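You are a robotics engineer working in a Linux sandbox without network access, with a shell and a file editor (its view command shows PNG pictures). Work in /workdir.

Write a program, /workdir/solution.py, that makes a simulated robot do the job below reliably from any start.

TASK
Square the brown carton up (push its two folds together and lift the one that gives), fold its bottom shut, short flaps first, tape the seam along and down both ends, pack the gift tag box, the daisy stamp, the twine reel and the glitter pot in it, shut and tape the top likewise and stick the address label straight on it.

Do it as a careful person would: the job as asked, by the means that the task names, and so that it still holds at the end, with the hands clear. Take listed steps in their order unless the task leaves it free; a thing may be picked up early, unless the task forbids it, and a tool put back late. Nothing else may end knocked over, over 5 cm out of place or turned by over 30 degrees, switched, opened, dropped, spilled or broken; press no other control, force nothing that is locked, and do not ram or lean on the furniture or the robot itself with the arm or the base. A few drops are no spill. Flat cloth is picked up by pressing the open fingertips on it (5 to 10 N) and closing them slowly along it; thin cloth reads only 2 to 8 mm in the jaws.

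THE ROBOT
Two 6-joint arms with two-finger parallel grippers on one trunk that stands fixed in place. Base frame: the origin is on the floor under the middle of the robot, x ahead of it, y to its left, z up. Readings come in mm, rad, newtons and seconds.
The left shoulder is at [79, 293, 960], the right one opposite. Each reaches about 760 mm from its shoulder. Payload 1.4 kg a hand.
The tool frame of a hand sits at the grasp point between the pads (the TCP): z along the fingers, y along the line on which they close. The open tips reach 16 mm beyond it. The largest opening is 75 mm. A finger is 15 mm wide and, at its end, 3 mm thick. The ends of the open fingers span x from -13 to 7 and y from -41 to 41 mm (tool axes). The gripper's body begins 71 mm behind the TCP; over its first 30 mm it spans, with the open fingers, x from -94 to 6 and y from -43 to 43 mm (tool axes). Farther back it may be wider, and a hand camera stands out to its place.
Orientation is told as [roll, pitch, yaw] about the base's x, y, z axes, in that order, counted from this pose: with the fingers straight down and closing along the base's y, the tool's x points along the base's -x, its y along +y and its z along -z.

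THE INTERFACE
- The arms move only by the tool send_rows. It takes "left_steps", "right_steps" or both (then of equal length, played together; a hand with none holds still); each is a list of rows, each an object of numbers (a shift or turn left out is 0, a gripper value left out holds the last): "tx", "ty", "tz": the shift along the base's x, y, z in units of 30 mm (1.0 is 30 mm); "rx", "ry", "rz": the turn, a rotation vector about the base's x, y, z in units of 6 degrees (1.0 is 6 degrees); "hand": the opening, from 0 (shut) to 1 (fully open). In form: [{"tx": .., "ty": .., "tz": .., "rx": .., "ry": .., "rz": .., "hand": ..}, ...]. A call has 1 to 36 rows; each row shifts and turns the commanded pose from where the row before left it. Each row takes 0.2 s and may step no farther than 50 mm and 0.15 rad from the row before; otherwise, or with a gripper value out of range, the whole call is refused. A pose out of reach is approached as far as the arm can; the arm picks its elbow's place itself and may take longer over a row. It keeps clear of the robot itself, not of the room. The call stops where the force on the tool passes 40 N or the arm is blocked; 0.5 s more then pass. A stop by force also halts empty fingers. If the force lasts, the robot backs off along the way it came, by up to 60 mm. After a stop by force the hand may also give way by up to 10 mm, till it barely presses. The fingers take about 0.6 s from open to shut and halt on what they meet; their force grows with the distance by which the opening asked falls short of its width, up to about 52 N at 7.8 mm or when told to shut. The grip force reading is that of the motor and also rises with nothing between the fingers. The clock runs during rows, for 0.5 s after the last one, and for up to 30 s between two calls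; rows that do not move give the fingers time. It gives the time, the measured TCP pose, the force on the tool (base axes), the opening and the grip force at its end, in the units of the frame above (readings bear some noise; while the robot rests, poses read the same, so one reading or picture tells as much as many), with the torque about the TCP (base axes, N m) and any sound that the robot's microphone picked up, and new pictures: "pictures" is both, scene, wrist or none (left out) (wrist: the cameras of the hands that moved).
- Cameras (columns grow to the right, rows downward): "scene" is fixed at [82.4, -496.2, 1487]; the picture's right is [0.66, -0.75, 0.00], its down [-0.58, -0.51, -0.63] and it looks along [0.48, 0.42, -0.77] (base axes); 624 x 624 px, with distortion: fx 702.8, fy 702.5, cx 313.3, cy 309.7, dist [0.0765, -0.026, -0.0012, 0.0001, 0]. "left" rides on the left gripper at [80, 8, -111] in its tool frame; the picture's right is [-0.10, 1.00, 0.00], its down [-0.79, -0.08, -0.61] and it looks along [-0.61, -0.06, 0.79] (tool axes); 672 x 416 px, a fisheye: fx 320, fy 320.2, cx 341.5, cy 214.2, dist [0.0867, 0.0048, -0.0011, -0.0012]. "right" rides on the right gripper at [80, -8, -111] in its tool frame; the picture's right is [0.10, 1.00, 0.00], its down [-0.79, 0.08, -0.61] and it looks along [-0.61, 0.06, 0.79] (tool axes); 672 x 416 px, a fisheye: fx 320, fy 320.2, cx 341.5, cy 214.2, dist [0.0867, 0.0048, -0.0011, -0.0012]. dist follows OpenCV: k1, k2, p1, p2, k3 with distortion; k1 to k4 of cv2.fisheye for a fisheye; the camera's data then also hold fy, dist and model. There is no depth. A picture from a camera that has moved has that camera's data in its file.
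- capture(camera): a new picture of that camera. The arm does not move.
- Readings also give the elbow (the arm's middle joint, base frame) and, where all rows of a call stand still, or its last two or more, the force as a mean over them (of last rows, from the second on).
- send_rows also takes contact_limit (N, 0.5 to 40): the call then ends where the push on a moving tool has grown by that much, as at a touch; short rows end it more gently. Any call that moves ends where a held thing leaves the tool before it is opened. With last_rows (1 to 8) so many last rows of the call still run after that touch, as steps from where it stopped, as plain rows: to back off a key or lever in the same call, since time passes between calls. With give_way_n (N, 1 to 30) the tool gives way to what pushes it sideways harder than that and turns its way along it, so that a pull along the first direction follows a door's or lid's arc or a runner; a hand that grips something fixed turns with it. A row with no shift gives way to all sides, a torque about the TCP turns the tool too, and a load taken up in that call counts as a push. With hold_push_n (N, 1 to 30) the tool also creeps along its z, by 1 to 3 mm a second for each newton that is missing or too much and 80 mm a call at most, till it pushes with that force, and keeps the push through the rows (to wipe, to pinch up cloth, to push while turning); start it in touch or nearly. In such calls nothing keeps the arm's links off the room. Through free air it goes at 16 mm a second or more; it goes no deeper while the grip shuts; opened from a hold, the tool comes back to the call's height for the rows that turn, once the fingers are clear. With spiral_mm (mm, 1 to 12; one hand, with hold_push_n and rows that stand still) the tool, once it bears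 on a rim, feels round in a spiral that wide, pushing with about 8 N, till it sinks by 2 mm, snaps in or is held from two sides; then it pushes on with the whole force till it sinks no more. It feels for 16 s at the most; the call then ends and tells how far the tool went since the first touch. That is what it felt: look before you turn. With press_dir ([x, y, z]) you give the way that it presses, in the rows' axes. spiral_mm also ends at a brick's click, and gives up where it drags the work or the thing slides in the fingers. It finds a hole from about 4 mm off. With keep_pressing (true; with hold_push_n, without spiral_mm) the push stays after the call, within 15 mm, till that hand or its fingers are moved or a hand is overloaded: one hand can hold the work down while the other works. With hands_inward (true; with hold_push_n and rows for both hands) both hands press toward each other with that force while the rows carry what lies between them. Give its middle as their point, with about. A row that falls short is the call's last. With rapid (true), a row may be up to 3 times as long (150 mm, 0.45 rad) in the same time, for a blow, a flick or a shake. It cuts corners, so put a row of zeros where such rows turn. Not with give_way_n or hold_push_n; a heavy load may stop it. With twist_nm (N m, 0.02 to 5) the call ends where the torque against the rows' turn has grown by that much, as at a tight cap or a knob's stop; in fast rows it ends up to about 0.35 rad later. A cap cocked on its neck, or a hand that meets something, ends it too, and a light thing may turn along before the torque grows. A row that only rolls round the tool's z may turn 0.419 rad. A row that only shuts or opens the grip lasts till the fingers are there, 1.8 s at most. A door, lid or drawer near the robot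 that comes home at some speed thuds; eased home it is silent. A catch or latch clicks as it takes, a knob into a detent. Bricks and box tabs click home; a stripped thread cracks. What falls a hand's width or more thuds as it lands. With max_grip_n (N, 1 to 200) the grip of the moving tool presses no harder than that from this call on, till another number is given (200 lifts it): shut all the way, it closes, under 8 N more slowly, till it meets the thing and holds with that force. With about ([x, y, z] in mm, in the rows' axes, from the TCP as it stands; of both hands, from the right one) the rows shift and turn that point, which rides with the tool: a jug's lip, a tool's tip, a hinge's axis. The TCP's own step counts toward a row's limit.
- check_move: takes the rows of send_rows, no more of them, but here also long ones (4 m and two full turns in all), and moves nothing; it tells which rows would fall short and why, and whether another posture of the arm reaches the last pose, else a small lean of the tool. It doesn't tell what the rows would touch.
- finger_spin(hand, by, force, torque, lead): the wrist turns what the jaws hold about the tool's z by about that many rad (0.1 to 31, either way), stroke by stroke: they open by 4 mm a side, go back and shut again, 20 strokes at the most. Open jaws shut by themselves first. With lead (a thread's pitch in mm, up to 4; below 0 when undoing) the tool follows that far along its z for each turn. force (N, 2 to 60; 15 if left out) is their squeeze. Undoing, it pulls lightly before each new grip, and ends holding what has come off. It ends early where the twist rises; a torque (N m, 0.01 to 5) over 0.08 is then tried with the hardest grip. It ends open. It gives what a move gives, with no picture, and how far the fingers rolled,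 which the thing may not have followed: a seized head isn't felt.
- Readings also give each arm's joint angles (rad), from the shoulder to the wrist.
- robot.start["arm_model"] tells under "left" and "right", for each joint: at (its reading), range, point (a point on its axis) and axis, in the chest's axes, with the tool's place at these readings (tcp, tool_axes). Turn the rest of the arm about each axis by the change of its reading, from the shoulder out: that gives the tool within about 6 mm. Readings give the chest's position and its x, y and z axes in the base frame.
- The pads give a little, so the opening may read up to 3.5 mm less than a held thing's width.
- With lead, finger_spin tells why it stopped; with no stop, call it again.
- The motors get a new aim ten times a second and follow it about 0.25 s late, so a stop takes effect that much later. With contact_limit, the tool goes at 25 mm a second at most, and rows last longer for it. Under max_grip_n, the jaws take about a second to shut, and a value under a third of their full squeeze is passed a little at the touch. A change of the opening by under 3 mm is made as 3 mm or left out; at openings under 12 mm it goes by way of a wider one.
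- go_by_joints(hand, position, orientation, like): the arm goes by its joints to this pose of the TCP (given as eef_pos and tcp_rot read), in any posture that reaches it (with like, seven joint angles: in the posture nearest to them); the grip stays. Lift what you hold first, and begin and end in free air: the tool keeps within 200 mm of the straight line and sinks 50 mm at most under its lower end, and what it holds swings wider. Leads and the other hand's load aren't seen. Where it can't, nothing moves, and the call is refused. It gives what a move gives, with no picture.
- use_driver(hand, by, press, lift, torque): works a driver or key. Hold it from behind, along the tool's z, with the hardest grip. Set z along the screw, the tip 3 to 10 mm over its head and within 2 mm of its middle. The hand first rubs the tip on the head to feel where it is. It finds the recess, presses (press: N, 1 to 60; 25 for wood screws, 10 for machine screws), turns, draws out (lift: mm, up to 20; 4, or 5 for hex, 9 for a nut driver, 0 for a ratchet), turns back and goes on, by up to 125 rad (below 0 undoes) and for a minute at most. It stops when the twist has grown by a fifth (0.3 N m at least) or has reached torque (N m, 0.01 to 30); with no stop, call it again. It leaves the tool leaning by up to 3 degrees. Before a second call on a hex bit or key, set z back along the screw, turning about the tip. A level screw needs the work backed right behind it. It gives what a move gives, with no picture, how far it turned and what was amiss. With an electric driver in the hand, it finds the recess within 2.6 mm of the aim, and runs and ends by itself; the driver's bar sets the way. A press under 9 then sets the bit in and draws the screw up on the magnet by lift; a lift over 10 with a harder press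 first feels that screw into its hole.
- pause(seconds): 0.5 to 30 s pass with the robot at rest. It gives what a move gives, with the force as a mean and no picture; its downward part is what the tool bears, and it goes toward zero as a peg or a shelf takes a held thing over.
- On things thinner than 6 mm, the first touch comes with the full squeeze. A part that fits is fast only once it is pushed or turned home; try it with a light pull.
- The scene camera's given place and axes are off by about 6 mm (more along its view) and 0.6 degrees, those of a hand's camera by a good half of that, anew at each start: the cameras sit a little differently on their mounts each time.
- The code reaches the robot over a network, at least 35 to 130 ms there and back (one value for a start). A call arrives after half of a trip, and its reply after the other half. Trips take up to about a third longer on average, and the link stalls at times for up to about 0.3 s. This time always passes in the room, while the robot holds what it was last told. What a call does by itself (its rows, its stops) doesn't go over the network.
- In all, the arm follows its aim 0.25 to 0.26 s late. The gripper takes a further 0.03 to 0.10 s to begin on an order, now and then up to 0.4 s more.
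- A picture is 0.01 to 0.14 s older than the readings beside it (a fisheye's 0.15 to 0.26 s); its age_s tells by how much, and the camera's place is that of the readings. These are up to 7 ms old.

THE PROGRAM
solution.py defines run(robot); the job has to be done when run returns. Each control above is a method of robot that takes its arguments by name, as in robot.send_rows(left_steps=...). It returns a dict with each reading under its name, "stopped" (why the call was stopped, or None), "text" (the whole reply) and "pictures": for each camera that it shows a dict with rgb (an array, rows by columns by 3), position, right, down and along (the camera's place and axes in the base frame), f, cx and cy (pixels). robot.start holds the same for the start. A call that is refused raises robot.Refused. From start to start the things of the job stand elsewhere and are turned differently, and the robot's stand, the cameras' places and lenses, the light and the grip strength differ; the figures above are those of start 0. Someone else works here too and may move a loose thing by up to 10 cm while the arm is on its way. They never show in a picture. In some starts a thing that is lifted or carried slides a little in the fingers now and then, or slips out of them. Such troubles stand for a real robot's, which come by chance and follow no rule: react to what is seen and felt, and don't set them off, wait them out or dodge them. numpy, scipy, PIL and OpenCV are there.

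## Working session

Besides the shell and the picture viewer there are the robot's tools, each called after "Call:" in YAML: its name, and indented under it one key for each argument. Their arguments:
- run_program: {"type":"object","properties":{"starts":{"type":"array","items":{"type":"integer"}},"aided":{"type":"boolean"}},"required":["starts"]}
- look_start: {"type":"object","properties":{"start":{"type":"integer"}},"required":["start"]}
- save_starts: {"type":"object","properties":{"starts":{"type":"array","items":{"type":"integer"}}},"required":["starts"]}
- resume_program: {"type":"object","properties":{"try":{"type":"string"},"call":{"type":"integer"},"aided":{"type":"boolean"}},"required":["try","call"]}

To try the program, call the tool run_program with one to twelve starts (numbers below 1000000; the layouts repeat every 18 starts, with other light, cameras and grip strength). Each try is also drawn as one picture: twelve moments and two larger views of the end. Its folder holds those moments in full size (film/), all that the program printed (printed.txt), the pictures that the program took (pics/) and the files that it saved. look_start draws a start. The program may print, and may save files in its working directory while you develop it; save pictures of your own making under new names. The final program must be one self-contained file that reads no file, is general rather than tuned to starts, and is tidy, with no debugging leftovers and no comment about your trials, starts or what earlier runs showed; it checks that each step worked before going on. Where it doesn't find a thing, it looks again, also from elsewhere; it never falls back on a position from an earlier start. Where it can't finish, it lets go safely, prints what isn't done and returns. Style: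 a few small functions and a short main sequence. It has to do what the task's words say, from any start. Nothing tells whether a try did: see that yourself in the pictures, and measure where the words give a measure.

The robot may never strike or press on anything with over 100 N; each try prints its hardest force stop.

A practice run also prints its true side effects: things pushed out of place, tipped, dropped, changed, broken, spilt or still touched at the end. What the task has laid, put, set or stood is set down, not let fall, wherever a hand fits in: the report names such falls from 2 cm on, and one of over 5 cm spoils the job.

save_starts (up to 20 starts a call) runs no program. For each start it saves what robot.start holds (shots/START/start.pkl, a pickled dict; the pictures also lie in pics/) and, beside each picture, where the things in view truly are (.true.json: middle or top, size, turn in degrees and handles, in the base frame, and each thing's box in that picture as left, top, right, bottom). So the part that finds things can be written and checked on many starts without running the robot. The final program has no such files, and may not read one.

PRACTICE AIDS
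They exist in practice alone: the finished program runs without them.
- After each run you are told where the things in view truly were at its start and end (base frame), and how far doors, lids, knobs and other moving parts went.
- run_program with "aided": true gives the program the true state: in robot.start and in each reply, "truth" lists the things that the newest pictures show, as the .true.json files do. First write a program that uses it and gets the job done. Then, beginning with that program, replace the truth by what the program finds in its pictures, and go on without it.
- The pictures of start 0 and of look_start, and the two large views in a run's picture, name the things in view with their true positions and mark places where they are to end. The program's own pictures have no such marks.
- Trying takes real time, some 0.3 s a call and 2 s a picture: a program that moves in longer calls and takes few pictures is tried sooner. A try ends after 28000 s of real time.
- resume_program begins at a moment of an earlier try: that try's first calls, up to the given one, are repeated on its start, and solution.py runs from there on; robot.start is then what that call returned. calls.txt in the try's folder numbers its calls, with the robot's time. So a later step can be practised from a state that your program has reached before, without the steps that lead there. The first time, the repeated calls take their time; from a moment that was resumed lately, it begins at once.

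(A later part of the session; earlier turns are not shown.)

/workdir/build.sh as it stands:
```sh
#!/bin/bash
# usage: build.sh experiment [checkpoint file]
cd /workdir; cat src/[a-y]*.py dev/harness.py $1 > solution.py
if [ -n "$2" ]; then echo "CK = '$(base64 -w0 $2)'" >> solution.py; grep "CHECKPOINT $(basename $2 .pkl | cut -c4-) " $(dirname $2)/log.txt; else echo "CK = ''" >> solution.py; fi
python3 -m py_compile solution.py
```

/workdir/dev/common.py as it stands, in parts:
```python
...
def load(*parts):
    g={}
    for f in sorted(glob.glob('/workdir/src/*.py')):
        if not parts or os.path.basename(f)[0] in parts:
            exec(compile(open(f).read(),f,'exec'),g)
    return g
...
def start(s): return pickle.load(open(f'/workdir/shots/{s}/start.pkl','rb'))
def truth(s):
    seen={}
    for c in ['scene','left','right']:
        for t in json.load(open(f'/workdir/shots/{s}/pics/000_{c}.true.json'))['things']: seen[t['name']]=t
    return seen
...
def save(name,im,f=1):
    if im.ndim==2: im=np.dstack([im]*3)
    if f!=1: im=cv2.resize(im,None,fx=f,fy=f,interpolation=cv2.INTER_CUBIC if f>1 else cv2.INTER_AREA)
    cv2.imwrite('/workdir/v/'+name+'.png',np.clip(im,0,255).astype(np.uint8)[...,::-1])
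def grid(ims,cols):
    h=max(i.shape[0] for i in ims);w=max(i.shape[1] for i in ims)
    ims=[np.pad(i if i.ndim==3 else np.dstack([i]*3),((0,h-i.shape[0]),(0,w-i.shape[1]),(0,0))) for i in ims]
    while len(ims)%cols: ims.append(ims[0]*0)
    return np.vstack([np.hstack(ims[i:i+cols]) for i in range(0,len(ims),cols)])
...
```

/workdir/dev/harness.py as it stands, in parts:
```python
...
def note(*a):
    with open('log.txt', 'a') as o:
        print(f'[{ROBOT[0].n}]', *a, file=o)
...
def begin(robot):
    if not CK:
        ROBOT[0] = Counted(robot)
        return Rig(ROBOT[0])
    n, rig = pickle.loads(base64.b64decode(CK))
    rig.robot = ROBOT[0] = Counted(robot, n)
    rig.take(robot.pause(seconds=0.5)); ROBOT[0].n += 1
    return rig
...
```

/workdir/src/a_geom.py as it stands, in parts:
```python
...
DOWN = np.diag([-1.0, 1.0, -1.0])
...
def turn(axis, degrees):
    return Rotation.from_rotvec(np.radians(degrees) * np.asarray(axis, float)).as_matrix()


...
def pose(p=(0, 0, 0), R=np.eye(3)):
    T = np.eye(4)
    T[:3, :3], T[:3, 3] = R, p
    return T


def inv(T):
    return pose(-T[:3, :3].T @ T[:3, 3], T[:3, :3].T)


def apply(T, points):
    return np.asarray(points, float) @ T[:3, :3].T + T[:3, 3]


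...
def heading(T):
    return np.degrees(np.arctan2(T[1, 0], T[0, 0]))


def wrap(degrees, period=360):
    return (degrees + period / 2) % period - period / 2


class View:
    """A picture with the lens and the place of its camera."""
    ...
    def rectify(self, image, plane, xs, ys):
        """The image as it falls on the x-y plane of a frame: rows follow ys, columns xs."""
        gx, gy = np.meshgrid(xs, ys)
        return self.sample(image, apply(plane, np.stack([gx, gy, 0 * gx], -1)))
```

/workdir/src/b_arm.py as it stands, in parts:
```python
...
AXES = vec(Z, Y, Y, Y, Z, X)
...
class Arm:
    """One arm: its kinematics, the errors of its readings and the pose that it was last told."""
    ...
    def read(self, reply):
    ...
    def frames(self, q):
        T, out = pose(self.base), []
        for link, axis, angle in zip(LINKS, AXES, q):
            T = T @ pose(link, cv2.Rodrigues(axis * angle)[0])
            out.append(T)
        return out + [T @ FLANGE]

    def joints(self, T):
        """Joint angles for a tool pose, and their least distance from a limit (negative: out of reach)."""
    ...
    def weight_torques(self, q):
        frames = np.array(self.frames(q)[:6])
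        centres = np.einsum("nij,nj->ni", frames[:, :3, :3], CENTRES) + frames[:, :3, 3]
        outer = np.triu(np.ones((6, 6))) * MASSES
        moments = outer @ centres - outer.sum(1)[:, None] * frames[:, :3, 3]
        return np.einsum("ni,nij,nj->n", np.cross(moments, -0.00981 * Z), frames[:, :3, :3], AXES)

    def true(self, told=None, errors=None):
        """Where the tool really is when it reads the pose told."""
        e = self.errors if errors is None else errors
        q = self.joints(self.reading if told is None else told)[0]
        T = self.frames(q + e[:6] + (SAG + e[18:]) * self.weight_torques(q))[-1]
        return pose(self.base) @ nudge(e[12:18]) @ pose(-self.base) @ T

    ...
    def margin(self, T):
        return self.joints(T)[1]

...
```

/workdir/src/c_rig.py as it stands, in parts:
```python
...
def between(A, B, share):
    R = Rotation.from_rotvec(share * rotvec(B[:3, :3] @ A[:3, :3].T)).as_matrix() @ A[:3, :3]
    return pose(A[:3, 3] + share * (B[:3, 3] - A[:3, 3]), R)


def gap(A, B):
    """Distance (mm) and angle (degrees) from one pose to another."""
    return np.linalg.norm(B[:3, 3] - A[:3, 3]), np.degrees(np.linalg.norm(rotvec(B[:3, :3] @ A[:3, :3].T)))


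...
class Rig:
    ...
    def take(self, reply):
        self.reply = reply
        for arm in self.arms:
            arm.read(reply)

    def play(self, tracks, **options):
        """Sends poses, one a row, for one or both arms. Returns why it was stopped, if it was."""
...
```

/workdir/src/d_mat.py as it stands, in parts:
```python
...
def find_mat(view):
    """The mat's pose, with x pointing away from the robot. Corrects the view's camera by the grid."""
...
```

```bash
cd /workdir && cat dev/e1.py; cat runs/009_start16/log.txt | head -60; ls start0 start0/pics runs/009_start16 | head -60; python3 -c "
import json
for t in json.load(open('shots/16/pics/000_scene.true.json'))['things']: print(t)
"
```

```text
def run(robot):
    rig=begin(robot)
    L,R=rig.arms
    rig.grip({L:0,R:0})
    snap(rig,'start')
    for ll,lr in ((0.3,0.3),(0.6,0.3),(0.05,0.3),(0.3,0.05)):
        c=things(rig)['brown carton']
        C=flat_pose(c['centre'][0]-9,c['centre'][1]-2,c['yaw']+90)
        P=lambda *p: apply(C,p)
        RL=facing((0.5,-ll*1.1,-1),vec(-1,0,0))
        RR=facing((0.2,lr,-1),-X)
        rig.move({L:tip_at(P(0,120,60),RL),R:tip_at(P(0,-266,60),RR)})
        g={L:tip_at(P(0,116,2),RL),R:tip_at(P(0,-266,2),RR)}
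        rig.move(g,speed=15);rig.settle(g)
        state(rig,f'ready {ll} {lr}')
        for d in (8,14,20,26,32):
            st=rig.move({L:tip_at(P(0,108-d*0.9,2),RL),R:tip_at(P(0,-258+d,3),RR)},speed=5);state(rig,f'push {d} {st}')
            if wall(rig)>5 or st: break
        snap(rig,'pushed')
        if wall(rig)>5: return
        rig.move(g,speed=10)
        rig.move({L:tip_at(P(0,120,60),RL),R:tip_at(P(0,-266,60),RR)})
[59] start ([425.0, -140.0, 742.0], -90.0, 0) bb0 rb-0 fb0 lb0 bt0 rt-0 bw178 rw2 | L [ 269.8  301.7 1008.2] [ 0.9 -0.2 -0.8] R [ 270.5 -299.7 1010.4] [ 2.2 -0.2  1.9]
[65] ready 0.3 0.3 ([425.0, -140.0, 742.0], -90.0, 0) lb0.0 rb-0.0 fb0.0 lt0.0 rt-0.0 lw2.0 rw2.0 bw178.0 | L [416.5 -26.1 743.4] [-2.9  3.8  4.8] R [ 415.8 -407.4  742.6] [-2.9  1.3  3.1]
[67] push 8 None ([425.0, -144.0, 742.0], -90.0, 0) lb0.0 rb-0.0 fb0.0 lt0.0 rt-0.0 lw2.0 rw2.0 bw178.0 | L [417.1 -37.3 746.4] [-2.3  3.4  1.5] R [ 416.7 -402.6  743. ] [ 2.6 -4.3  1.3]
[69] push 14 None ([426.0, -145.0, 742.0], -90.0, 0) lb0.0 rb-0.0 bb0.0 rt-0.0 lt0.0 rw2.0 lw2.0 bw178.0 | L [417.5 -39.1 746.3] [-3.3  5.1  2.7] R [ 416.8 -401.6  743.1] [ 2.5 -5.6  0.9]
[71] push 20 None ([426.0, -145.0, 742.0], -90.0, 0) lb0.0 rb-0.0 bb0.0 rt-0.0 lt0.0 rw2.0 lw2.0 bw178.0 | L [417.6 -39.3 746.2] [-3.7  6.   3.8] R [ 416.9 -401.3  743.2] [ 1.9 -6.6  1. ]
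[73] push 26 None ([426.0, -145.0, 742.0], -90.0, 0) lb0.0 rb-0.0 bb0.0 rt-0.0 lt0.0 rw2.0 lw2.0 bw178.0 | L [417.9 -39.3 746.3] [-3.8  7.1  4.2] R [ 417.2 -400.7  742.9] [ 1.6 -7.3  1.8]
[75] push 32 None ([426.0, -145.0, 742.0], -90.0, 0) lb0.0 rb-0.0 bb0.0 rt-0.0 lt0.0 rw2.0 lw2.0 bw178.0 | L [418.1 -39.6 746.1] [-4.5  8.6  6. ] R [ 417.7 -400.5  742.9] [ 1.6 -8.9  2.2]
[76] pushed ([426.0, -145.0, 742.0], -90.0, 0) lb0 rb-0 bb0 fb0 lt0 rw2 lw2 bw178 | L [408.5 -36.3 758.9] [-4.   8.4  6.1] R [ 411.5 -403.3  757.7] [ 1.8 -8.5  1.7]
[84] ready 0.6 0.3 ([427.0, -145.0, 742.0], -90.0, 0) rb-0.0 lb0.0 bb0.0 fb0.0 lt0.0 rw2.0 lw2.0 bw178.0 | L [419.2 -31.3 742.9] [-1.2  1.9  4.8] R [ 417.7 -411.7  742.7] [-3.4  2.3  3.1]
[86] push 8 None ([427.0, -149.0, 742.0], -90.0, 0) rb-0.0 lb0.0 bb0.0 fb0.0 lt0.0 rw2.0 lw2.0 bw178.0 | L [419.  -42.5 745.8] [-2.7  3.1  1.5] R [ 418.8 -406.8  743.3] [ 2.5 -4.2  0.8]
[88] push 14 None ([427.0, -150.0, 742.0], -91.0, 0) rb-0.0 lb0.0 bb0.0 lt0.0 bt0.0 rw2.0 lw2.0 bw178.0 | L [419.6 -43.5 745.1] [-3.1  5.2  3.2] R [ 418.8 -406.1  742.9] [ 0.3 -4.5  1.3]
[90] push 20 None ([428.0, -150.0, 742.0], -91.0, 0) rb-0.0 lb0.0 bb0.0 lt0.0 bt0.0 rw2.0 lw2.0 bw178.0 | L [420.2 -43.8 744.8] [-4.2  6.8  4.8] R [ 418.9 -405.8  742.9] [ 2.3 -6.4  1.8]
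[92] push 26 None ([428.0, -150.0, 742.0], -91.0, 0) rb-0.0 lb0.0 bb0.0 lt0.0 bt0.0 rw2.0 lw2.0 bw178.0 | L [420.4 -44.5 744.6] [-4.5  9.3  6.7] R [ 419.1 -405.7  742.8] [ 1.3 -7.6  2.2]
[94] push 32 None ([429.0, -150.0, 742.0], -91.0, 0) rb-0.0 lb0.0 bb0.0 lt0.0 bt0.0 rw2.0 lw2.0 bw178.0 | L [421.1 -45.2 744.5] [-5.5 11.4  8.8] R [ 419.7 -405.8  742.9] [ 1.6 -8.6  2.3]
[95] pushed ([429.0, -150.0, 742.0], -91.0, 0) rb-0 lb0 bb0 lt0 bt0 rw2 lw2 bw178 | L [412.1 -38.4 756.2] [-6.6 10.8  9.5] R [ 413.4 -408.8  757.7] [ 0.8 -8.6  2.4]
[104] ready 0.05 0.3 ([430.0, -151.0, 742.0], -91.0, 0) lb0.0 rb-0.0 fb0.0 bb0.0 lt0.0 lw2.0 rw2.0 bw178.0 | L [424.1 -37.1 743.4] [-0.9  1.   3.9] R [ 417.1 -418.7  742.8] [0.3 0.3 3.8]
[106] push 8 None ([430.0, -153.0, 742.0], -91.0, 0) lb0.0 rb-0.0 fb0.0 bb0.0 lt0.0 lw2.0 rw2.0 bw178.0 | L [424.7 -46.5 745. ] [-2.7  4.6  0.7] R [ 418.2 -412.5  742.9] [ 3.1 -4.   0.8]
[108] push 14 None ([430.0, -156.0, 742.0], -91.0, 0) lb0.0 rb-0.0 fb0.0 bb0.0 lt0.0 lw2.0 rw2.0 bw178.0 | L [424.9 -49.1 745. ] [-3.2  5.1  1. ] R [ 418.3 -412.1  743. ] [ 2.4 -5.1  0.7]
[110] push 20 None ([431.0, -155.0, 742.0], -91.0, 0) lb0.0 rb-0.0 fb0.0 bb0.0 lt0.0 lw2.0 rw2.0 bw178.0 | L [424.6 -48.7 744.9] [-3.5  6.3  2.1] R [ 419.2 -410.7  742.9] [ 2.5 -6.1  0.3]
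[112] push 26 None ([431.0, -154.0, 742.0], -91.0, 0) lb0.0 rb-0.0 fb0.0 bb0.0 lt0.0 lw2.0 rw2.0 bw178.0 | L [424.8 -48.4 745. ] [-3.2  7.4  2.1] R [ 419.3 -409.9  743.2] [ 1.1 -6.4  1.2]
[114] push 32 None ([432.0, -152.0, 742.0], -91.0, 0) lb0.0 rb-0.0 fb0.0 bb0.0 lt0.0 lw2.0 rw2.0 bw178.0 | L [424.7 -47.5 745. ] [-3.5  8.4  2.7] R [ 421.2 -407.9  743.2] [ 2.1 -7.6  0.9]
[115] pushed ([432.0, -152.0, 742.0], -91.0, 0) lb0 rb-0 fb0 bb0 lt0 lw2 rw2 bw178 | L [415.  -47.8 758. ] [-3.7  8.2  2.4] R [ 414.9 -411.1  757.9] [ 1.8 -7.6  0.5]
[124] ready 0.3 0.05 ([431.0, -152.0, 742.0], -91.0, 0) lb0.0 rb-0.0 fb0.0 bb0.0 lt0.0 lw2.0 rw2.0 bw178.0 | L [424.3 -38.6 743.3] [-2.1  2.5  5.2] R [ 417.9 -420.2  742.4] [ 0.6 -1.   3.4]
[126] push 8 None ([431.0, -154.0, 742.0], -91.0, 0) rb-0.0 lb0.0 bb0.0 fb0.0 lt0.0 rw2.0 lw2.0 bw178.0 | L [425.4 -47.3 744.2] [-2.   3.3  1.2] R [ 419.9 -412.3  742.8] [ 3.3 -2.3 -0.1]
[128] push 14 None ([432.0, -154.0, 742.0], -91.0, 0) rb-0.0 lb0.0 bb0.0 fb0.0 lt0.0 rw2.0 lw2.0 bw178.0 | L [425.9 -47.6 744. ] [-3.3  5.4  2.1] R [ 419.5 -411.9  742.7] [ 2.8 -3.9 -0.3]
[130] push 20 None ([432.0, -154.0, 742.0], -91.0, 0) rb-0.0 lb0.0 bb0.0 fb0.0 lt0.0 rw2.0 lw2.0 bw178.0 | L [425.7 -48.  743.9] [-3.9  6.5  3.4] R [ 419.8 -411.5  743. ] [ 2.9 -5.  -0.5]
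[132] push 26 None ([432.0, -154.0, 742.0], -91.0, 0) lb0.0 rb-0.0 bb0.0 fb0.0 lt0.0 rw2.0 lw2.0 bw178.0 | L [425.6 -48.4 743.8] [-4.   7.4  4.5] R [ 419.9 -411.4  743.1] [ 2.7 -6.5 -0.6]
[134] push 32 None ([432.0, -154.0, 742.0], -91.0, 0) lb0.0 rb-0.0 bb0.0 fb0.0 lt0.0 rw2.0 lw2.0 bw178.0 | L [425.6 -48.6 743.6] [-4.2  9.   5.8] R [ 420.1 -411.3  743.2] [ 2.9 -7.8 -0.9]
[135] pushed ([432.0, -154.0, 742.0], -91.0, 0) lb0 rb-0 bb0 fb0 lt0 rw2 lw2 bw178 | L [416.1 -45.5 756.4] [-4.6  8.8  6. ] R [ 414.  -410.7  758.3] [ 2.2 -7.4 -1.1]
runs/009_start16:
calls.txt
film
film.png
log.txt
pics
printed.txt
s_00_start.pkl
s_00_start.png
s_01_pushed.pkl
s_01_pushed.png
s_02_pushed.pkl
s_02_pushed.png
s_03_pushed.pkl
s_03_pushed.png
s_04_pushed.pkl
s_04_pushed.png
solution.py
trace.txt

start0:
pics

start0/pics:
000_left.json
000_left.png
000_right.json
000_right.png
000_scene.json
000_scene.png
{'name': 'brown carton', 'centre': [425.0, -140.0, 742.0], 'size': [210.0, 101.0, 4.0], 'yaw': -90.0, 'tilt': 0, 'foot_top_z': [740.0, 743.0]}
{'name': 'gift tag box', 'centre': [422.0, 160.0, 758.0], 'size': [70.0, 45.0, 28.0], 'yaw': -90.0, 'tilt': 0, 'foot_top_z': [744.0, 772.0], 'box': [245, 203, 268, 218]}
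{'name': 'brown carton inside', 'top': [380.0, -140.0, 818.0], 'size': [198.0, 138.0], 'yaw': -90.0}
{'name': 'daisy stamp', 'centre': [338.0, 83.0, 756.0], 'size': [50.0, 36.0, 25.0], 'yaw': -90.0, 'tilt': 0, 'foot_top_z': [744.0, 769.0], 'box': [209, 238, 218, 264]}
{'name': 'twine reel', 'centre': [338.0, 167.0, 761.0], 'size': [44.0, 44.0, 34.0], 'yaw': -90.0, 'tilt': 0, 'foot_top_z': [744.0, 778.0], 'box': [197, 208, 209, 234]}
{'name': 'glitter pot', 'centre': [422.0, 75.0, 761.0], 'size': [40.0, 40.0, 34.0], 'yaw': -90.0, 'tilt': 0, 'foot_top_z': [744.0, 778.0], 'box': [256, 231, 278, 254]}
{'name': 'address label', 'centre': [579.0, 105.0, 815.0], 'size': [76.0, 114.0, 0.0], 'yaw': -90.0, 'tilt': 0, 'foot_top_z': [814.0, 816.0], 'box': [305, 171, 378, 208]}
{'name': 'brown carton left bottom flap', 'centre': [340.0, -110.0, 748.0], 'handles': [[310.0, -134.0, 749.0]], 'moves': 'turns', 'axis': [0.0, -1.0, 0.03], 'pivot': [378.0, -110.0, 748.0], 'now': 0.0, 'shut_open': [90.0, 0.0], 'box': [219, 295, 288, 371]}
{'name': 'brown carton front bottom flap', 'centre': [336.0, -140.0, 742.0], 'handles': [[306.0, -106.0, 742.0]], 'moves': 'turns', 'axis': [0.0, 1.0, 0.0], 'pivot': [374.0, -140.0, 742.0], 'now': 0.0, 'shut_open': [90.0, 0.0], 'box': [217, 307, 286, 407]}
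{'name': 'picking tray', 'centre': [380.0, 125.0, 746.0], 'size': [180.0, 180.0, 12.0], 'yaw': -90.0, 'tilt': 0, 'foot_top_z': [740.0, 752.0], 'box': [182, 200, 297, 279]}
{'name': 'brown carton left wall', 'centre': [425.0, -110.0, 748.0], 'moves': 'turns', 'axis': [-1.0, 0.0, 0.0], 'pivot': [425.0, -185.0, 749.0], 'now': 2.0, 'shut_open': [90.0, 0.0], 'box': [261, 280, 344, 357]}
{'name': 'brown carton back bottom flap', 'centre': [336.0, -290.0, 751.0], 'handles': [[306.0, -324.0, 751.0]], 'moves': 'turns', 'axis': [0.0, -1.0, 0.0], 'pivot': [374.0, -290.0, 751.0], 'now': 0.0, 'shut_open': [90.0, 0.0], 'box': [239, 360, 334, 497]}
{'name': 'brown carton left top flap', 'centre': [510.0, -110.0, 748.0], 'handles': [[540.0, -110.0, 748.0]], 'moves': 'turns', 'axis': [0.0, 1.0, -0.03], 'pivot': [472.0, -110.0, 748.0], 'now': 0.0, 'shut_open': [90.0, 0.0], 'box': [313, 270, 387, 340]}
{'name': 'brown carton back wall', 'centre': [425.0, -290.0, 751.0], 'moves': 'turns', 'axis': [-1.0, 0.0, 0.0], 'pivot': [425.0, -395.0, 749.0], 'now': 178.0, 'shut_open': [90.0, 0.0], 'box': [286, 340, 405, 481]}
{'name': 'brown carton front top flap', 'centre': [514.0, -140.0, 742.0], 'handles': [[544.0, -140.0, 742.0]], 'moves': 'turns', 'axis': [0.0, -1.0, 0.0], 'pivot': [476.0, -140.0, 742.0], 'now': 0.0, 'shut_open': [90.0, 0.0], 'box': [346, 272, 388, 342]}
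{'name': 'brown carton right bottom flap', 'centre': [340.0, -320.0, 744.0], 'handles': [[310.0, -296.0, 744.0]], 'moves': 'turns', 'axis': [0.0, 1.0, -0.03], 'pivot': [378.0, -320.0, 744.0], 'now': -0.0, 'shut_open': [90.0, 0.0], 'box': [283, 479, 334, 498]}
```

Call:
look_start:
  start: 16

```text
t: 0.0
left_eef_pos: [353.4, 176.3, 956.7]
left_tcp_rot: [-0.009, -0.003, -0.002]
left_wrist_force: [0.0, -1.0, -0.7]
left_torque: [0.01, -0.01, 0.01]
left_gripper_width: 75.1
left_grasp_force: 0.0
left_joint angles: [0.349, 0.332, 0.0, 1.529, 1.274, 1.566, 0.347]
left_elbow: [160.0, 264.0, 1209.9]
right_eef_pos: [308.8, -117.3, 956.6]
right_tcp_rot: [-0.003, 0.019, 0.005]
right_wrist_force: [0.1, 0.4, 0.9]
right_torque: [0.02, 0.01, -0.01]
right_gripper_width: 75.1
right_grasp_force: 0.1
right_joint angles: [0.555, 0.298, 0.0, 1.576, 1.283, 1.564, 0.55]
right_elbow: [143.0, -248.2, 1211.9]
chest position: [0.0, -0.0, 960.1]
chest axes: [[1.0, -0.0004, 0.0], [0.0004, 1.0, 0.0], [0.0, 0.0, 1.0]]
pictures: runs/010_start16/pics/000_scene.png, runs/010_start16/pics/000_right.png, runs/010_start16/pics/000_left.png
```

View /workdir/runs/010_start16/pics/000_scene.png

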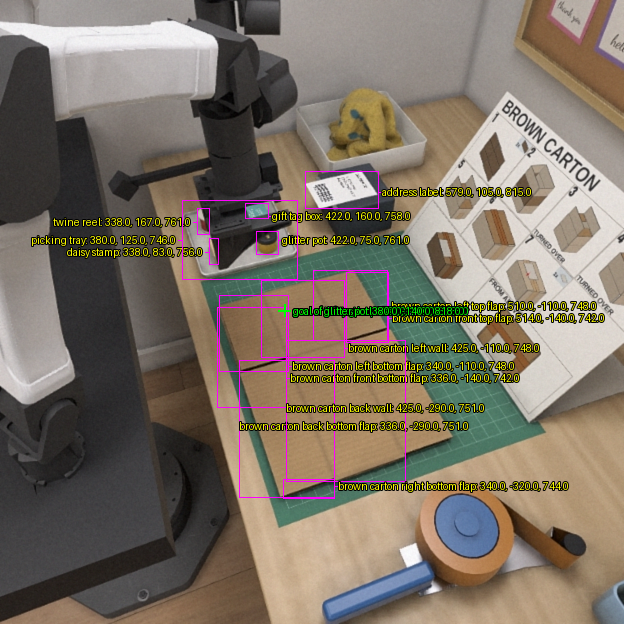

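View /workdir/runs/009_start16/s_00_start.png

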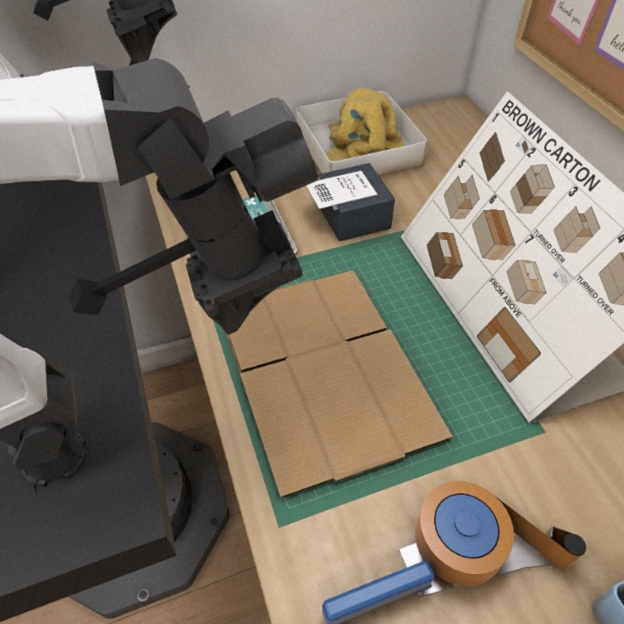

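```bash
cd /workdir && cat > dev/e2.py <<'EOF'

def run(robot):
    rig=begin(robot)
    L,R=rig.arms
    rng=np.random.default_rng(0)
    data=[]
    for k in range(70):
        goals={}
        for a in rig.arms:
            while True:
                if k%5==0:
                    T=pose((rng.uniform(300,480),-a.sign*rng.uniform(170,380),rng.uniform(900,1000)),turn(Z,rng.uniform(-40,40))@turn(Y,-rng.uniform(0,50))@turn(X,rng.uniform(-25,25))@DOWN@turn(Z,rng.uniform(-40,40)))
                else:
                    s=[0,0.06,0.03,0.015,0.01][k%5]
                    T=a.frames(a.joints(a.aim)[0]+rng.normal(0,s,6))[-1]
                if a.margin(T)>0.2 and T[2,3]>860: break
            goals[a]=T
        before={a:(a.joints(a.aim)[0],a.q.copy()) for a in rig.arms}
        far=np.max([gap(a.aim,T) for a,T in goals.items()],axis=0); n=int(max(far[0]/25,far[1]/6))+1
        tr={a:[between(a.aim,T,(i+1)/n) for i in range(n)] for a,T in goals.items()}
        rig.play(tr)
        q1={a:a.q.copy() for a in rig.arms}
        rig.take(rig.robot.pause(seconds=0.6))
        for a in rig.arms:
            data.append(dict(side=a.side,k=k,c0=before[a][0],q0=before[a][1],cprev=a.joints(tr[a][-2])[0] if n>1 else before[a][0],c=a.joints(a.aim)[0],q1=q1[a],q=a.q.copy(),F=np.array(rig.reply[a.side+'_mean force']),M=np.array(rig.reply[a.side+'_torque']),T=a.reading))
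    pickle.dump(data,open('data.pkl','wb'))
    note(rig.reply['text'])
EOF
./build.sh dev/e2.py
```

```text
(no output)
```

Call:
run_program:
  starts: [16]

```text
start 16: the program ran to its end; ended at 181 s after 140 calls; force stops 0; side effects: none; picture: runs/011_start16/film.png
truly, at the start (base frame, mm): brown carton middle [425.0, -140.0, 742.0], turned -90.0 degrees; gift tag box middle [422.0, 160.0, 758.0], turned -90.0 degrees; brown carton inside top [380.0, -140.0, 818.0], turned -90.0 degrees; daisy stamp middle [338.0, 83.0, 756.0], turned -90.0 degrees; twine reel middle [338.0, 167.0, 761.0], turned -90.0 degrees; glitter pot middle [422.0, 75.0, 761.0], turned -90.0 degrees; address label middle [579.0, 105.0, 815.0], turned -90.0 degrees; brown carton left bottom flap middle [340.0, -110.0, 748.0], turned to 0.0 degrees (shut 90.0, open 0.0); brown carton front bottom flap middle [336.0, -140.0, 742.0], turned to 0.0 degrees (shut 90.0, open 0.0); picking tray middle [380.0, 125.0, 746.0], turned -90.0 degrees; brown carton left wall middle [425.0, -110.0, 748.0], turned to 2.0 degrees (shut 90.0, open 0.0); brown carton back bottom flap middle [336.0, -290.0, 751.0], turned to 0.0 degrees (shut 90.0, open 0.0); brown carton left top flap middle [510.0, -110.0, 748.0], turned to 0.0 degrees (shut 90.0, open 0.0); brown carton back wall middle [425.0, -290.0, 751.0], turned to 178.0 degrees (shut 90.0, open 0.0); brown carton front top flap middle [514.0, -140.0, 742.0], turned to 0.0 degrees (shut 90.0, open 0.0); brown carton right bottom flap middle [340.0, -320.0, 744.0], turned to -0.0 degrees (shut 90.0, open 0.0)
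truly, at the end (base frame, mm): brown carton middle [425.0, -140.0, 742.0], turned -90.0 degrees; gift tag box middle [422.0, 160.0, 758.0], turned -90.0 degrees; brown carton inside top [380.0, -140.0, 818.0], turned -90.0 degrees; daisy stamp middle [338.0, 83.0, 756.0], turned -90.0 degrees; twine reel middle [338.0, 167.0, 761.0], turned -90.0 degrees; glitter pot middle [422.0, 75.0, 761.0], turned -90.0 degrees; address label middle [579.0, 105.0, 815.0], turned -90.0 degrees; brown carton back wall middle [425.0, -290.0, 751.0], turned to 178.0 degrees (shut 90.0, open 0.0); picking tray middle [380.0, 125.0, 746.0], turned -90.0 degrees; brown carton back top flap middle [514.0, -290.0, 751.0], turned to 0.0 degrees (shut 90.0, open 0.0); brown carton right wall middle [425.0, -320.0, 744.0], turned to 2.0 degrees (shut 90.0, open 0.0); brown carton right top flap middle [510.0, -320.0, 744.0], turned to -0.0 degrees (shut 90.0, open 0.0); brown carton back bottom flap middle [336.0, -290.0, 751.0], turned to 0.0 degrees (shut 90.0, open 0.0); brown carton right bottom flap middle [340.0, -320.0, 744.0], turned to -0.0 degrees (shut 90.0, open 0.0); blue tape gun middle [455.0, -525.0, 769.0], turned 0.0 degrees; brown carton front top flap middle [514.0, -140.0, 742.0], turned to 0.0 degrees (shut 90.0, open 0.0)
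truly, parts that move: brown carton left bottom flap turns from 90 (shut) to 0 (open) degrees: 0 at the start, 0 to 0 on the way, 0 at the end; brown carton front bottom flap turns from 90 (shut) to 0 (open) degrees: 0 at the start, 0 to 0 on the way, 0 at the end; brown carton left wall turns from 90 (shut) to 0 (open) degrees: 2 at the start, 2 to 2 on the way, 2 at the end; brown carton back bottom flap turns from 90 (shut) to 0 (open) degrees: 0 at the start, 0 to 0 on the way, 0 at the end; brown carton left top flap turns from 90 (shut) to 0 (open) degrees: 0 at the start, 0 to 0 on the way, 0 at the end; brown carton back wall turns from 90 (shut) to 0 (open) degrees: 178 at the start, 178 to 178 on the way, 178 at the end; brown carton front top flap turns from 90 (shut) to 0 (open) degrees: 0 at the start, 0 to 0 on the way, 0 at the end; brown carton right bottom flap turns from 90 (shut) to 0 (open) degrees: -0 at the start, -0 to -0 on the way, -0 at the end
```

```bash
cd /workdir && cat > dev/t10.py <<'EOF'
from common import *
g=load('a','b'); globals().update(g)
d=sorted(glob.glob('/workdir/runs/*'),key=os.path.getmtime)[-1]
D=pickle.load(open(d+'/data.pkl','rb'))
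print(open(d+'/log.txt').read())
for side in ('left','right'):
    a=Arm(side); S=[x for x in D if x['side']==side]
    E=np.array([x['c']-x['q'] for x in S]); tau=[];W=[]
    for x in S:
        fr=a.frames(x['q']); p=fr[-1][:3,3]
        tau.append([ (f[:3,:3]@ax)@(np.cross((p-f[:3,3])/1000,x['F'])+x['M']) for f,ax in zip(fr,AXES)]); W.append(a.weight_torques(x['q']))
    tau=np.array(tau);W=np.array(W)
    mv=np.array([x['q']-x['q0'] for x in S]); sg=np.sign(np.array([x['c']-x['cprev'] for x in S]))
    print(side,'drift',np.degrees(np.abs(np.array([x['q']-x['q1'] for x in S])).mean(0)))
    for j in range(6):
        A=np.column_stack([E[:,j],np.ones(len(S))]); k=np.linalg.lstsq(A,-tau[:,j],rcond=None)[0]
        m=np.abs(mv[:,j])>0.01
        B=np.column_stack([sg[m,j],np.ones(m.sum()),W[m,j]]); f=np.linalg.lstsq(B,E[m,j],rcond=None)[0]
        print(j,'K',k,'res',(A@k+tau[:,j]).std().round(3),'fric deg',np.degrees(f),'res',np.degrees((B@f-E[m,j]).std()).round(3),'W',W[:,j].mean().round(1), 'max',np.degrees(np.abs(E[:,j]).max()).round(2))
EOF
cd dev && python3 t10.py
```

```text
[140] t: 180.9
left_eef_pos: [346.3, 284.7, 908.3]
left_tcp_rot: [-0.217, -0.422, -0.035]
left_wrist_force: [0.5, -0.1, -1.7]
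left_mean force: [0.95, 0.09, -1.28]
left_torque: [-0.04, -0.06, 0.03]
left_gripper_width: 75.1
left_grasp_force: 0.1
left_joint angles: [-0.082, -0.098, 0.0, 2.232, 0.611, 1.307, -0.112]
left_elbow: [54.1, 299.8, 1223.0]
right_eef_pos: [465.0, -320.3, 972.5]
right_tcp_rot: [0.487, -0.292, -0.084]
right_wrist_force: [1.9, -0.5, -1.1]
right_mean force: [1.02, -0.62, -0.99]
right_torque: [0.0, -0.01, 0.02]
right_gripper_width: 75.1
right_grasp_force: 0.0
right_joint angles: [-0.241, 0.483, 0.0, 1.307, 1.143, 1.045, -0.175]
right_elbow: [198.9, -334.0, 1194.2]
chest position: [0.3, 0.0, 959.8]
chest axes: [[1.0, 0.0, 0.0], [0.0, 1.0, 0.0], [0.0, 0.0, 1.0]]
hardest press of base, trunk or arm so far: 34 N

left drift [0.02 0.02 0.01 0.02 0.03 0.01]
0 K [39.11  0.03] res 0.333 fric deg [0.34 0.1  0.  ] res 0.346 W 0.0 max 9.29
1 K [16.71 -0.29] res 0.609 fric deg [ 0.72  0.52 -0.08] res 0.567 W 6.0 max 3.35
2 K [73.42  0.1 ] res 0.517 fric deg [ 0.54 -5.22  0.84] res 0.712 W 5.7 max 4.69
3 K [11.87 -0.13] res 0.628 fric deg [ 1.09 -2.52  2.83] res 1.916 W 0.6 max 11.77
4 K [18.73  0.11] res 0.568 fric deg [0.42 0.19 0.62] res 0.5 W 0.0 max 2.28
5 K [8.67 0.1 ] res 0.316 fric deg [0.46 0.26 0.  ] res 0.793 W -0.0 max 3.37
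right drift [0.02 0.01 0.02 0.02 0.01 0.02]
0 K [27.14 -0.02] res 0.268 fric deg [0.24 0.03 0.  ] res 0.172 W 0.0 max 0.66
1 K [-2.73 -0.17] res 0.352 fric deg [ 0.56 -0.04 -0.02] res 0.248 W 6.7 max 1.27
2 K [75.32 -0.56] res 0.616 fric deg [ 0.39  1.92 -0.28] res 0.334 W 5.7 max 1.24
3 K [17.25 -0.01] res 0.573 fric deg [ 0.36 -0.32  0.03] res 0.29 W 0.6 max 1.1
4 K [4.61 0.02] res 0.127 fric deg [ 0.37  0.01 -0.54] res 0.193 W -0.1 max 0.87
5 K [5.34 0.01] res 0.05 fric deg [ 0.35  0.   -0.  ] res 0.18 W -0.0 max 1.16
```

```bash
cd /workdir/dev && cat >> t10.py <<'EOF'
S=[x for x in D if x['side']=='right']
np.set_printoptions(precision=2,suppress=True,linewidth=200)
for x in S[:30]:
    print(x['k'],'dc',np.degrees(x['c']-x['c0']).round(1),'err',np.degrees(x['c']-x['q']))
S=[x for x in D if x['side']=='left']
print([ (x['k'],x['T'][:3,3].round()) for x in S if np.abs(x['c']-x['q']).max()>0.04])
EOF
python3 t10.py | tail -32; grep -n -i "press of\|reach\|clear" ../runs/011_start16/trace.txt | cut -c1-330 | head -3
```

```text
5 K [5.34 0.01] res 0.05 fric deg [ 0.35  0.   -0.  ] res 0.18 W -0.0 max 1.16
0 dc [-11.9   3.9 -12.   -6.2  -8.4 -53. ] err [-0.3   0.41 -0.3  -0.77 -0.38 -0.35]
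1 dc [-3.2 -1.6  0.8 -3.5 -0.7 -0.5] err [-0.26 -1.05  0.45 -0.69 -0.47 -0.32]
2 dc [ 2.6 -2.2  2.6  2.3  1.3  0.5] err [ 0.42 -0.7   0.25  0.42  0.25  0.13]
3 dc [-1.  -0.   0.6 -1.1  0.3  0.4] err [-0.22 -0.7   0.76 -0.63  0.19  0.45]
4 dc [-0.3  0.2 -0.1  0.9  0.8  0.4] err [-0.28 -0.51  0.49  0.22  0.54  0.41]
5 dc [-33.1 -22.4  29.1 -29.6  13.4  13.8] err [-0.19 -0.58  0.57 -0.47  0.34  0.42]
6 dc [ 4.5 -2.6  5.8 -1.   5.4 -1.5] err [ 0.13 -0.89  1.05 -0.66  0.65 -0.5 ]
7 dc [-2.4  0.9  1.7 -0.3 -1.8  1.5] err [-0.33  0.09  0.74 -0.37 -0.17  0.14]
8 dc [ 0.1 -0.1  0.2  0.6 -0.7  1.2] err [-0.18  0.03  0.92 -0.17 -0.65  0.73]
9 dc [-0.8 -0.1 -0.4 -0.8  0.1 -0.3] err [-0.48 -0.05  0.48 -0.59 -0.1   0.24]
10 dc [ 15.9  16.  -20.   28.9 -11.3  13.5] err [ 0.02  0.54 -0.53  0.38 -0.14  0.42]
11 dc [ 3.7 -1.   0.3 -2.9 -1.8 -0. ] err [ 0.18 -0.62  0.16 -0.71 -0.52  0.26]
12 dc [-0.5 -0.9 -0.4  3.1 -0.1  0.1] err [-0.16 -0.84 -0.24  0.41 -0.43  0.3 ]
13 dc [ 0.3  0.5 -0.1 -1.3  0.9 -1.7] err [ 0.05 -0.32  0.14 -0.74 -0.01 -0.33]
14 dc [ 0.3 -0.3  0.8  0.2 -0.3 -1.1] err [ 0.17 -0.59  0.94 -0.54 -0.11 -0.47]
15 dc [-20.4 -18.9  32.5 -23.3  34.3 -60. ] err [-0.66 -0.39  0.8  -0.32  0.76 -0.62]
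16 dc [ 7.9 -2.7  2.  -0.7  1.9 -0. ] err [ 0.07 -0.4   0.57 -0.19  0.7  -0.19]
17 dc [ 1.2 -0.9  2.3  1.7 -0.3 -0.8] err [ 0.14 -0.46  0.84  0.1   0.2  -0.26]
18 dc [-1.  -1.5 -0.8 -2.7 -1.   1.1] err [-0.36 -0.37 -0.1  -0.62 -0.26  0.11]
19 dc [ 1.5 -0.2 -0.7  0.1 -0.   0.6] err [ 0.42 -0.56 -0.23 -0.62 -0.28  0.55]
20 dc [ -2.3  35.5 -34.1  22.8 -20.5  82.9] err [-0.49  0.43 -0.32  0.31 -0.26  0.21]
21 dc [-4.6 -3.4 -0.1  0.1 -2.6 -4.4] err [-0.28 -1.09  0.07  0.03 -0.41 -0.31]
22 dc [ 0.2 -1.8 -1.7 -1.1  1.3 -2. ] err [-0.19 -1.27  0.29 -0.55  0.45 -0.43]
23 dc [ 0.3 -1.1  0.7  1.   0.5  0.5] err [-0.16 -0.75  0.78  0.31  0.59 -0.07]
24 dc [ 0.2 -0.2 -0.3  0.7 -0.6  0.6] err [ 0.07 -0.9   0.51  0.38 -0.04  0.12]
25 dc [  7.4  23.7 -27.7  12.   -0.2 -14.1] err [ 0.13  0.31  0.12  0.04 -0.25 -0.59]
26 dc [ 5.   1.  -0.9 -4.9 -0.7 -0.1] err [ 0.29  0.41  0.35 -0.79 -0.51 -0.25]
27 dc [ 2.5 -0.1 -0.6  0.4  1.5  1.7] err [ 0.19 -0.02  0.81 -0.59  0.2   0.14]
28 dc [ 0.1 -0.6 -0.7  0.7  0.3 -0.3] err [ 0.24 -0.64  0.84 -0.52  0.51 -0.09]
29 dc [ 0.1  0.7 -0.6 -0.8 -0.5  0.1] err [ 0.25  0.03  0.73 -0.97  0.02 -0.02]
[(25, array([354., 358., 926.])), (26, array([362., 356., 925.])), (27, array([364., 358., 930.])), (29, array([362., 357., 925.])), (30, array([367., 309., 968.])), (31, array([373., 313., 963.])), (32, array([373., 320., 958.])), (33, array([373., 320., 957.])), (34, array([372., 322., 956.]))]
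65:65 t=85.1 send_rows [('left_steps', 1), ('right_steps', 1)] stopped=None L [372.8, 320.1, 957.8] F[-1.7, -20.9, -4.3] w75.1 R [404.6, -353.5, 974.3] F[-3.0, 1.7, -0.3] w75.1 the left forearm leant on something, up to 34 N | hardest press of base, trunk or arm so far: 34 N
66:66 t=86.3 pause [('seconds', 0.6)] stopped=None  the left forearm leant on something, up to 34 N | hardest press of base, trunk or arm so far: 34 N
67:67 t=87.2 send_rows [('left_steps', 1), ('right_steps', 1)] stopped=None L [372.6, 320.2, 956.9] F[-4.2, -21.1, -4.1] w75.1 R [405.6, -349.8, 976.0] F[1.1, -1.7, -0.4] w75.1 the left forearm leant on something, up to 34 N | hardest press of base, trunk or arm so far: 34 N
```

```bash
cd /workdir/dev && cat > t11.py <<'EOF'
from common import *
g=load('a','b','d'); globals().update(g)
D=pickle.load(open('/workdir/runs/011_start16/data.pkl','rb'))
a=Arm('left')
for x in D:
    if x['side']=='left' and 20<=x['k']<=40 and x['k']%5 in(0,2):
        print(x['k'],np.degrees(x['q']).round(0),np.degrees(x['c']-x['q']).round(1),[f[:3,3].round().tolist() for f in a.frames(x['q'])[2:]],x['F'])
# top views with a wide range, in the mat's frame
ims=[]
for s in (16,0,3,5,8,13):
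    v=View(start(s)['pictures']['scene']); mat=find_mat(v)
    im=v.rectify(v.rgb,mat,np.arange(-400,600,3.),np.arange(900,-600,-3.))
    for b in ((60,300),(60,-300)):
        p=apply(inv(mat),(*b,740)); cv2.circle(im,(int((p[0]+400)/3),int((900-p[1])/3)),5,(255,0,0),-1)
    for y in range(400,900,100): cv2.putText(im,str(y),(0,int((900-y)/3)),0,.35,(255,255,0),1)
    cv2.putText(im,str(s),(280,20),0,.6,(255,255,0),2)
    ims.append(im)
save('a',grid(ims,3))
EOF
python3 t11.py
```

```text
20 [ 18.   4.  16.  41. -32.  17.] [-0.   0.8 -0.9  0.8 -0.4  0.6] [[96.0, 311.0, 1223.0], [335.0, 387.0, 1195.0], [369.0, 398.0, 1131.0], [369.0, 398.0, 1131.0], [426.0, 336.0, 981.0]] [-2.42 -2.11 -1.73]
22 [ 19.   0.  13.  50. -29.  10.] [ 0.2  0.4 -0.7  0.1 -0.2 -0.6] [[80.0, 307.0, 1224.0], [318.0, 390.0, 1228.0], [349.0, 401.0, 1162.0], [349.0, 401.0, 1162.0], [400.0, 340.0, 1009.0]] [-0.75 -1.41 -1.12]
25 [ 16.  17.   7.  69. -18.  43.] [ 0.3  1.1 -0.4 -1.2  1.7  3.4] [[155.0, 327.0, 1212.0], [394.0, 394.0, 1165.0], [389.0, 392.0, 1091.0], [389.0, 392.0, 1091.0], [354.0, 358.0, 926.0]] [-3.01 -5.03  0.82]
27 [ 18.  15.   9.  65. -23.  43.] [ 2.3  0.6 -0.8  0.5  2.3  2.7] [[145.0, 327.0, 1215.0], [382.0, 403.0, 1168.0], [382.0, 403.0, 1094.0], [382.0, 403.0, 1094.0], [364.0, 358.0, 929.0]] [ -0.82 -10.06  -1.53]
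30 [ 18.  19.   1.  78. -41.  47.] [  5.3  -0.4  -4.7 -11.8  -0.5  -0.2] [[162.0, 332.0, 1209.0], [401.0, 409.0, 1181.0], [390.0, 405.0, 1108.0], [390.0, 405.0, 1108.0], [367.0, 309.0, 967.0]] [-10.2  -14.77  -6.91]
32 [ 18.  18.   3.  74. -39.  48.] [  9.3  -1.7  -2.8 -11.6   0.4   0.2] [[158.0, 332.0, 1211.0], [396.0, 411.0, 1178.0], [389.0, 408.0, 1105.0], [389.0, 408.0, 1105.0], [373.0, 320.0, 958.0]] [ -0.29 -19.66  -3.98]
35 [ 2. 18. -4. 69. -3. 51.] [-0.4  1.  -0.7  0.5  0.8  0.2] [[163.0, 303.0, 1211.0], [415.0, 311.0, 1206.0], [423.0, 311.0, 1133.0], [423.0, 311.0, 1133.0], [413.0, 336.0, 963.0]] [-3.75  0.18 -1.64]
37 [ 1. 19. -3. 60. -5. 50.] [ 0.3  0.7 -0.1  0.1 -0.1 -0.4] [[164.0, 303.0, 1210.0], [416.0, 309.0, 1200.0], [434.0, 309.0, 1128.0], [434.0, 309.0, 1128.0], [446.0, 328.0, 957.0]] [-1.81 -0.48 -0.14]
40 [-11.  -3.  28.  53.  40. -71.] [ 0.1  0.6 -0.4 -0.1  0.4 -0.1] [[65.0, 299.0, 1224.0], [308.0, 253.0, 1175.0], [324.0, 250.0, 1103.0], [324.0, 250.0, 1103.0], [356.0, 320.0, 949.0]] [-2.69  2.15 -1.69]
```

View /workdir/v/a.png

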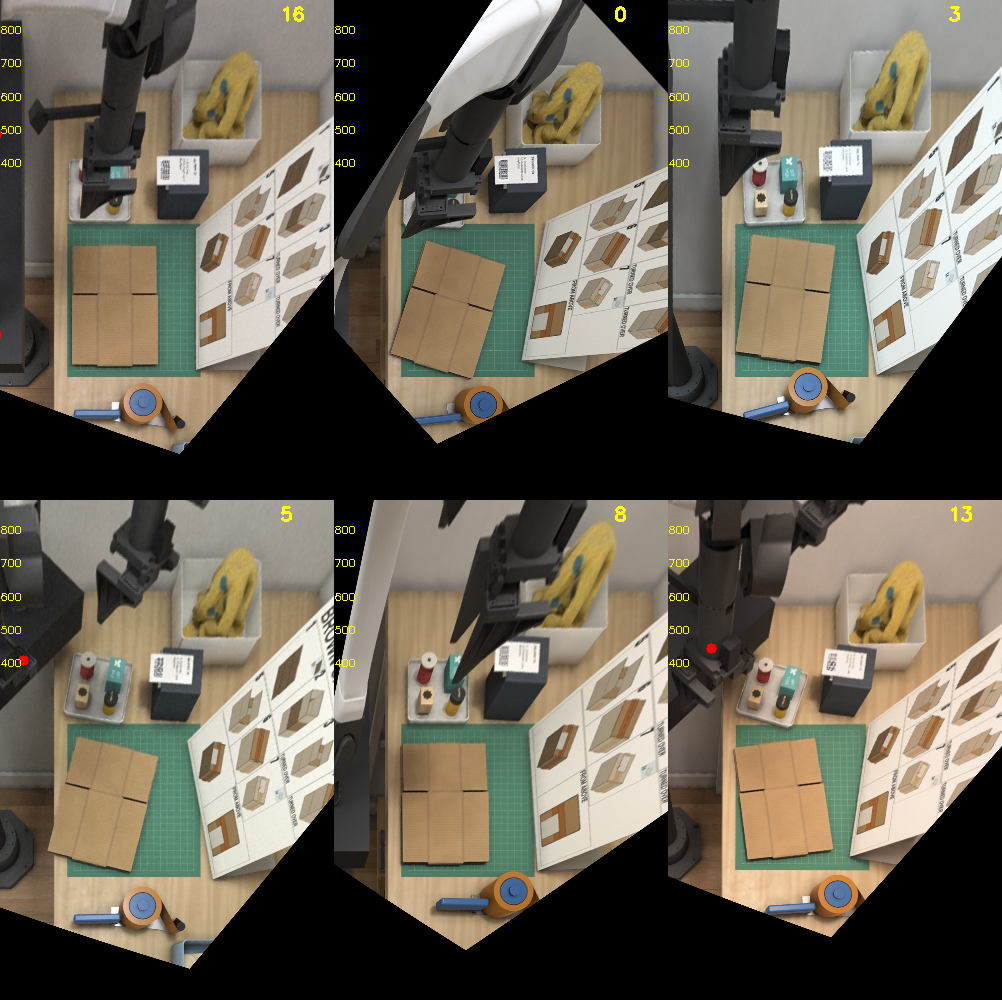

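```bash
cd /workdir/dev && cat > t12.py <<'EOF'
from common import *
g=load('a','b','d'); globals().update(g)
out={}
for s in range(18):
    v=View(start(s)['pictures']['scene']); mat=find_mat(v); M=inv(mat); T=truth(s); out[s]=(mat,v.T)
    P=lambda n: apply(M,T[n]['centre'])[:2].round().astype(int).tolist() if n in T else None
    Yw=lambda n: round(wrap(T[n]['yaw']+90-heading(mat))) if n in T else None
    print(s,'h',round(heading(mat)),'Lb',apply(M,(60,300,0))[:2].round().astype(int),'Rb',apply(M,(60,-300,0))[:2].round().astype(int),'cam',apply(M,v.T[:3,3]).round().astype(int),'cart',P('brown carton'),Yw('brown carton'),'tray',P('picking tray'),'label',P('address label'),Yw('address label'),'gun',P('blue tape gun'))
pickle.dump(out,open('mats.pkl','wb'))
EOF
python3 t12.py
```

```text
0 h 0 Lb [-471  458] Rb [-471 -142] cam [-446 -335  741] cart None None tray [-101, 319] label [89, 333] 2 gun None
1 h 0 Lb [-369  452] Rb [-371 -148] cam [-383 -524  629] cart [-52, 39] -7 tray [-99, 326] label [75, 296] -4 gun None
2 h 0 Lb [-379  392] Rb [-376 -208] cam [-370 -519  680] cart [-53, 65] 2 tray [-98, 301] label [73, 279] 0 gun None
3 h 0 Lb [-484  445] Rb [-483 -155] cam [-201 -597  634] cart [-49, 71] -8 tray [-95, 310] label [70, 298] 1 gun None
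4 h -1 Lb [-542  495] Rb [-535 -105] cam [-404 -431  709] cart None None tray [-109, 327] label [81, 306] 9 gun None
5 h 45 Lb [-330  418] Rb [-753   -8] cam [-241 -554  737] cart [-73, 59] -14 tray [-108, 328] label [77, 302] -4 gun None
6 h 0 Lb [-398  441] Rb [-403 -159] cam [-217 -624  596] cart [-55, 56] 9 tray [-79, 313] label [97, 308] -1 gun None
7 h 0 Lb [-487  490] Rb [-483 -110] cam [-326 -531  707] cart None None tray [-117, 323] label [60, 289] 5 gun None
8 h 0 Lb [-419  497] Rb [-423 -103] cam [-425 -569  576] cart [-72, 59] 0 tray [-90, 314] label [77, 298] -3 gun None
9 h 0 Lb [-405  443] Rb [-404 -157] cam [-173 -421  806] cart [-25, 59] -21 tray [-85, 319] label [93, 308] -14 gun None
10 h 0 Lb [-320  456] Rb [-320 -144] cam [-348 -557  637] cart [-74, 75] 3 tray [-79, 321] label [93, 324] -14 gun None
11 h 0 Lb [-520  453] Rb [-519 -147] cam [-211 -557  694] cart [-61, 73] 4 tray [-85, 320] label [84, 316] -4 gun None
12 h 0 Lb [-391  395] Rb [-386 -205] cam [-454 -493  577] cart [-69, 77] -20 tray [-115, 324] label [72, 316] 5 gun None
13 h 46 Lb [-270  453] Rb [-700   35] cam [-310 -465  679] cart [-65, 98] 6 tray [-81, 359] label [98, 355] -10 gun None
14 h 45 Lb [-332  423] Rb [-755   -3] cam [-262 -456  761] cart [-60, 64] 0 tray [-107, 329] label [93, 309] 0 gun None
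15 h 0 Lb [-522  492] Rb [-519 -108] cam [-461 -394  746] cart [-51, 42] 8 tray [-101, 319] label [76, 283] -5 gun None
16 h 0 Lb [-413  496] Rb [-414 -104] cam [-247 -489  736] cart [-49, 55] 0 tray [-93, 320] label [106, 300] 0 gun None
17 h 1 Lb [-423  490] Rb [-430 -110] cam [-287 -431  796] cart [-63, 45] -1 tray [-105, 311] label [94, 288] -1 gun None
```

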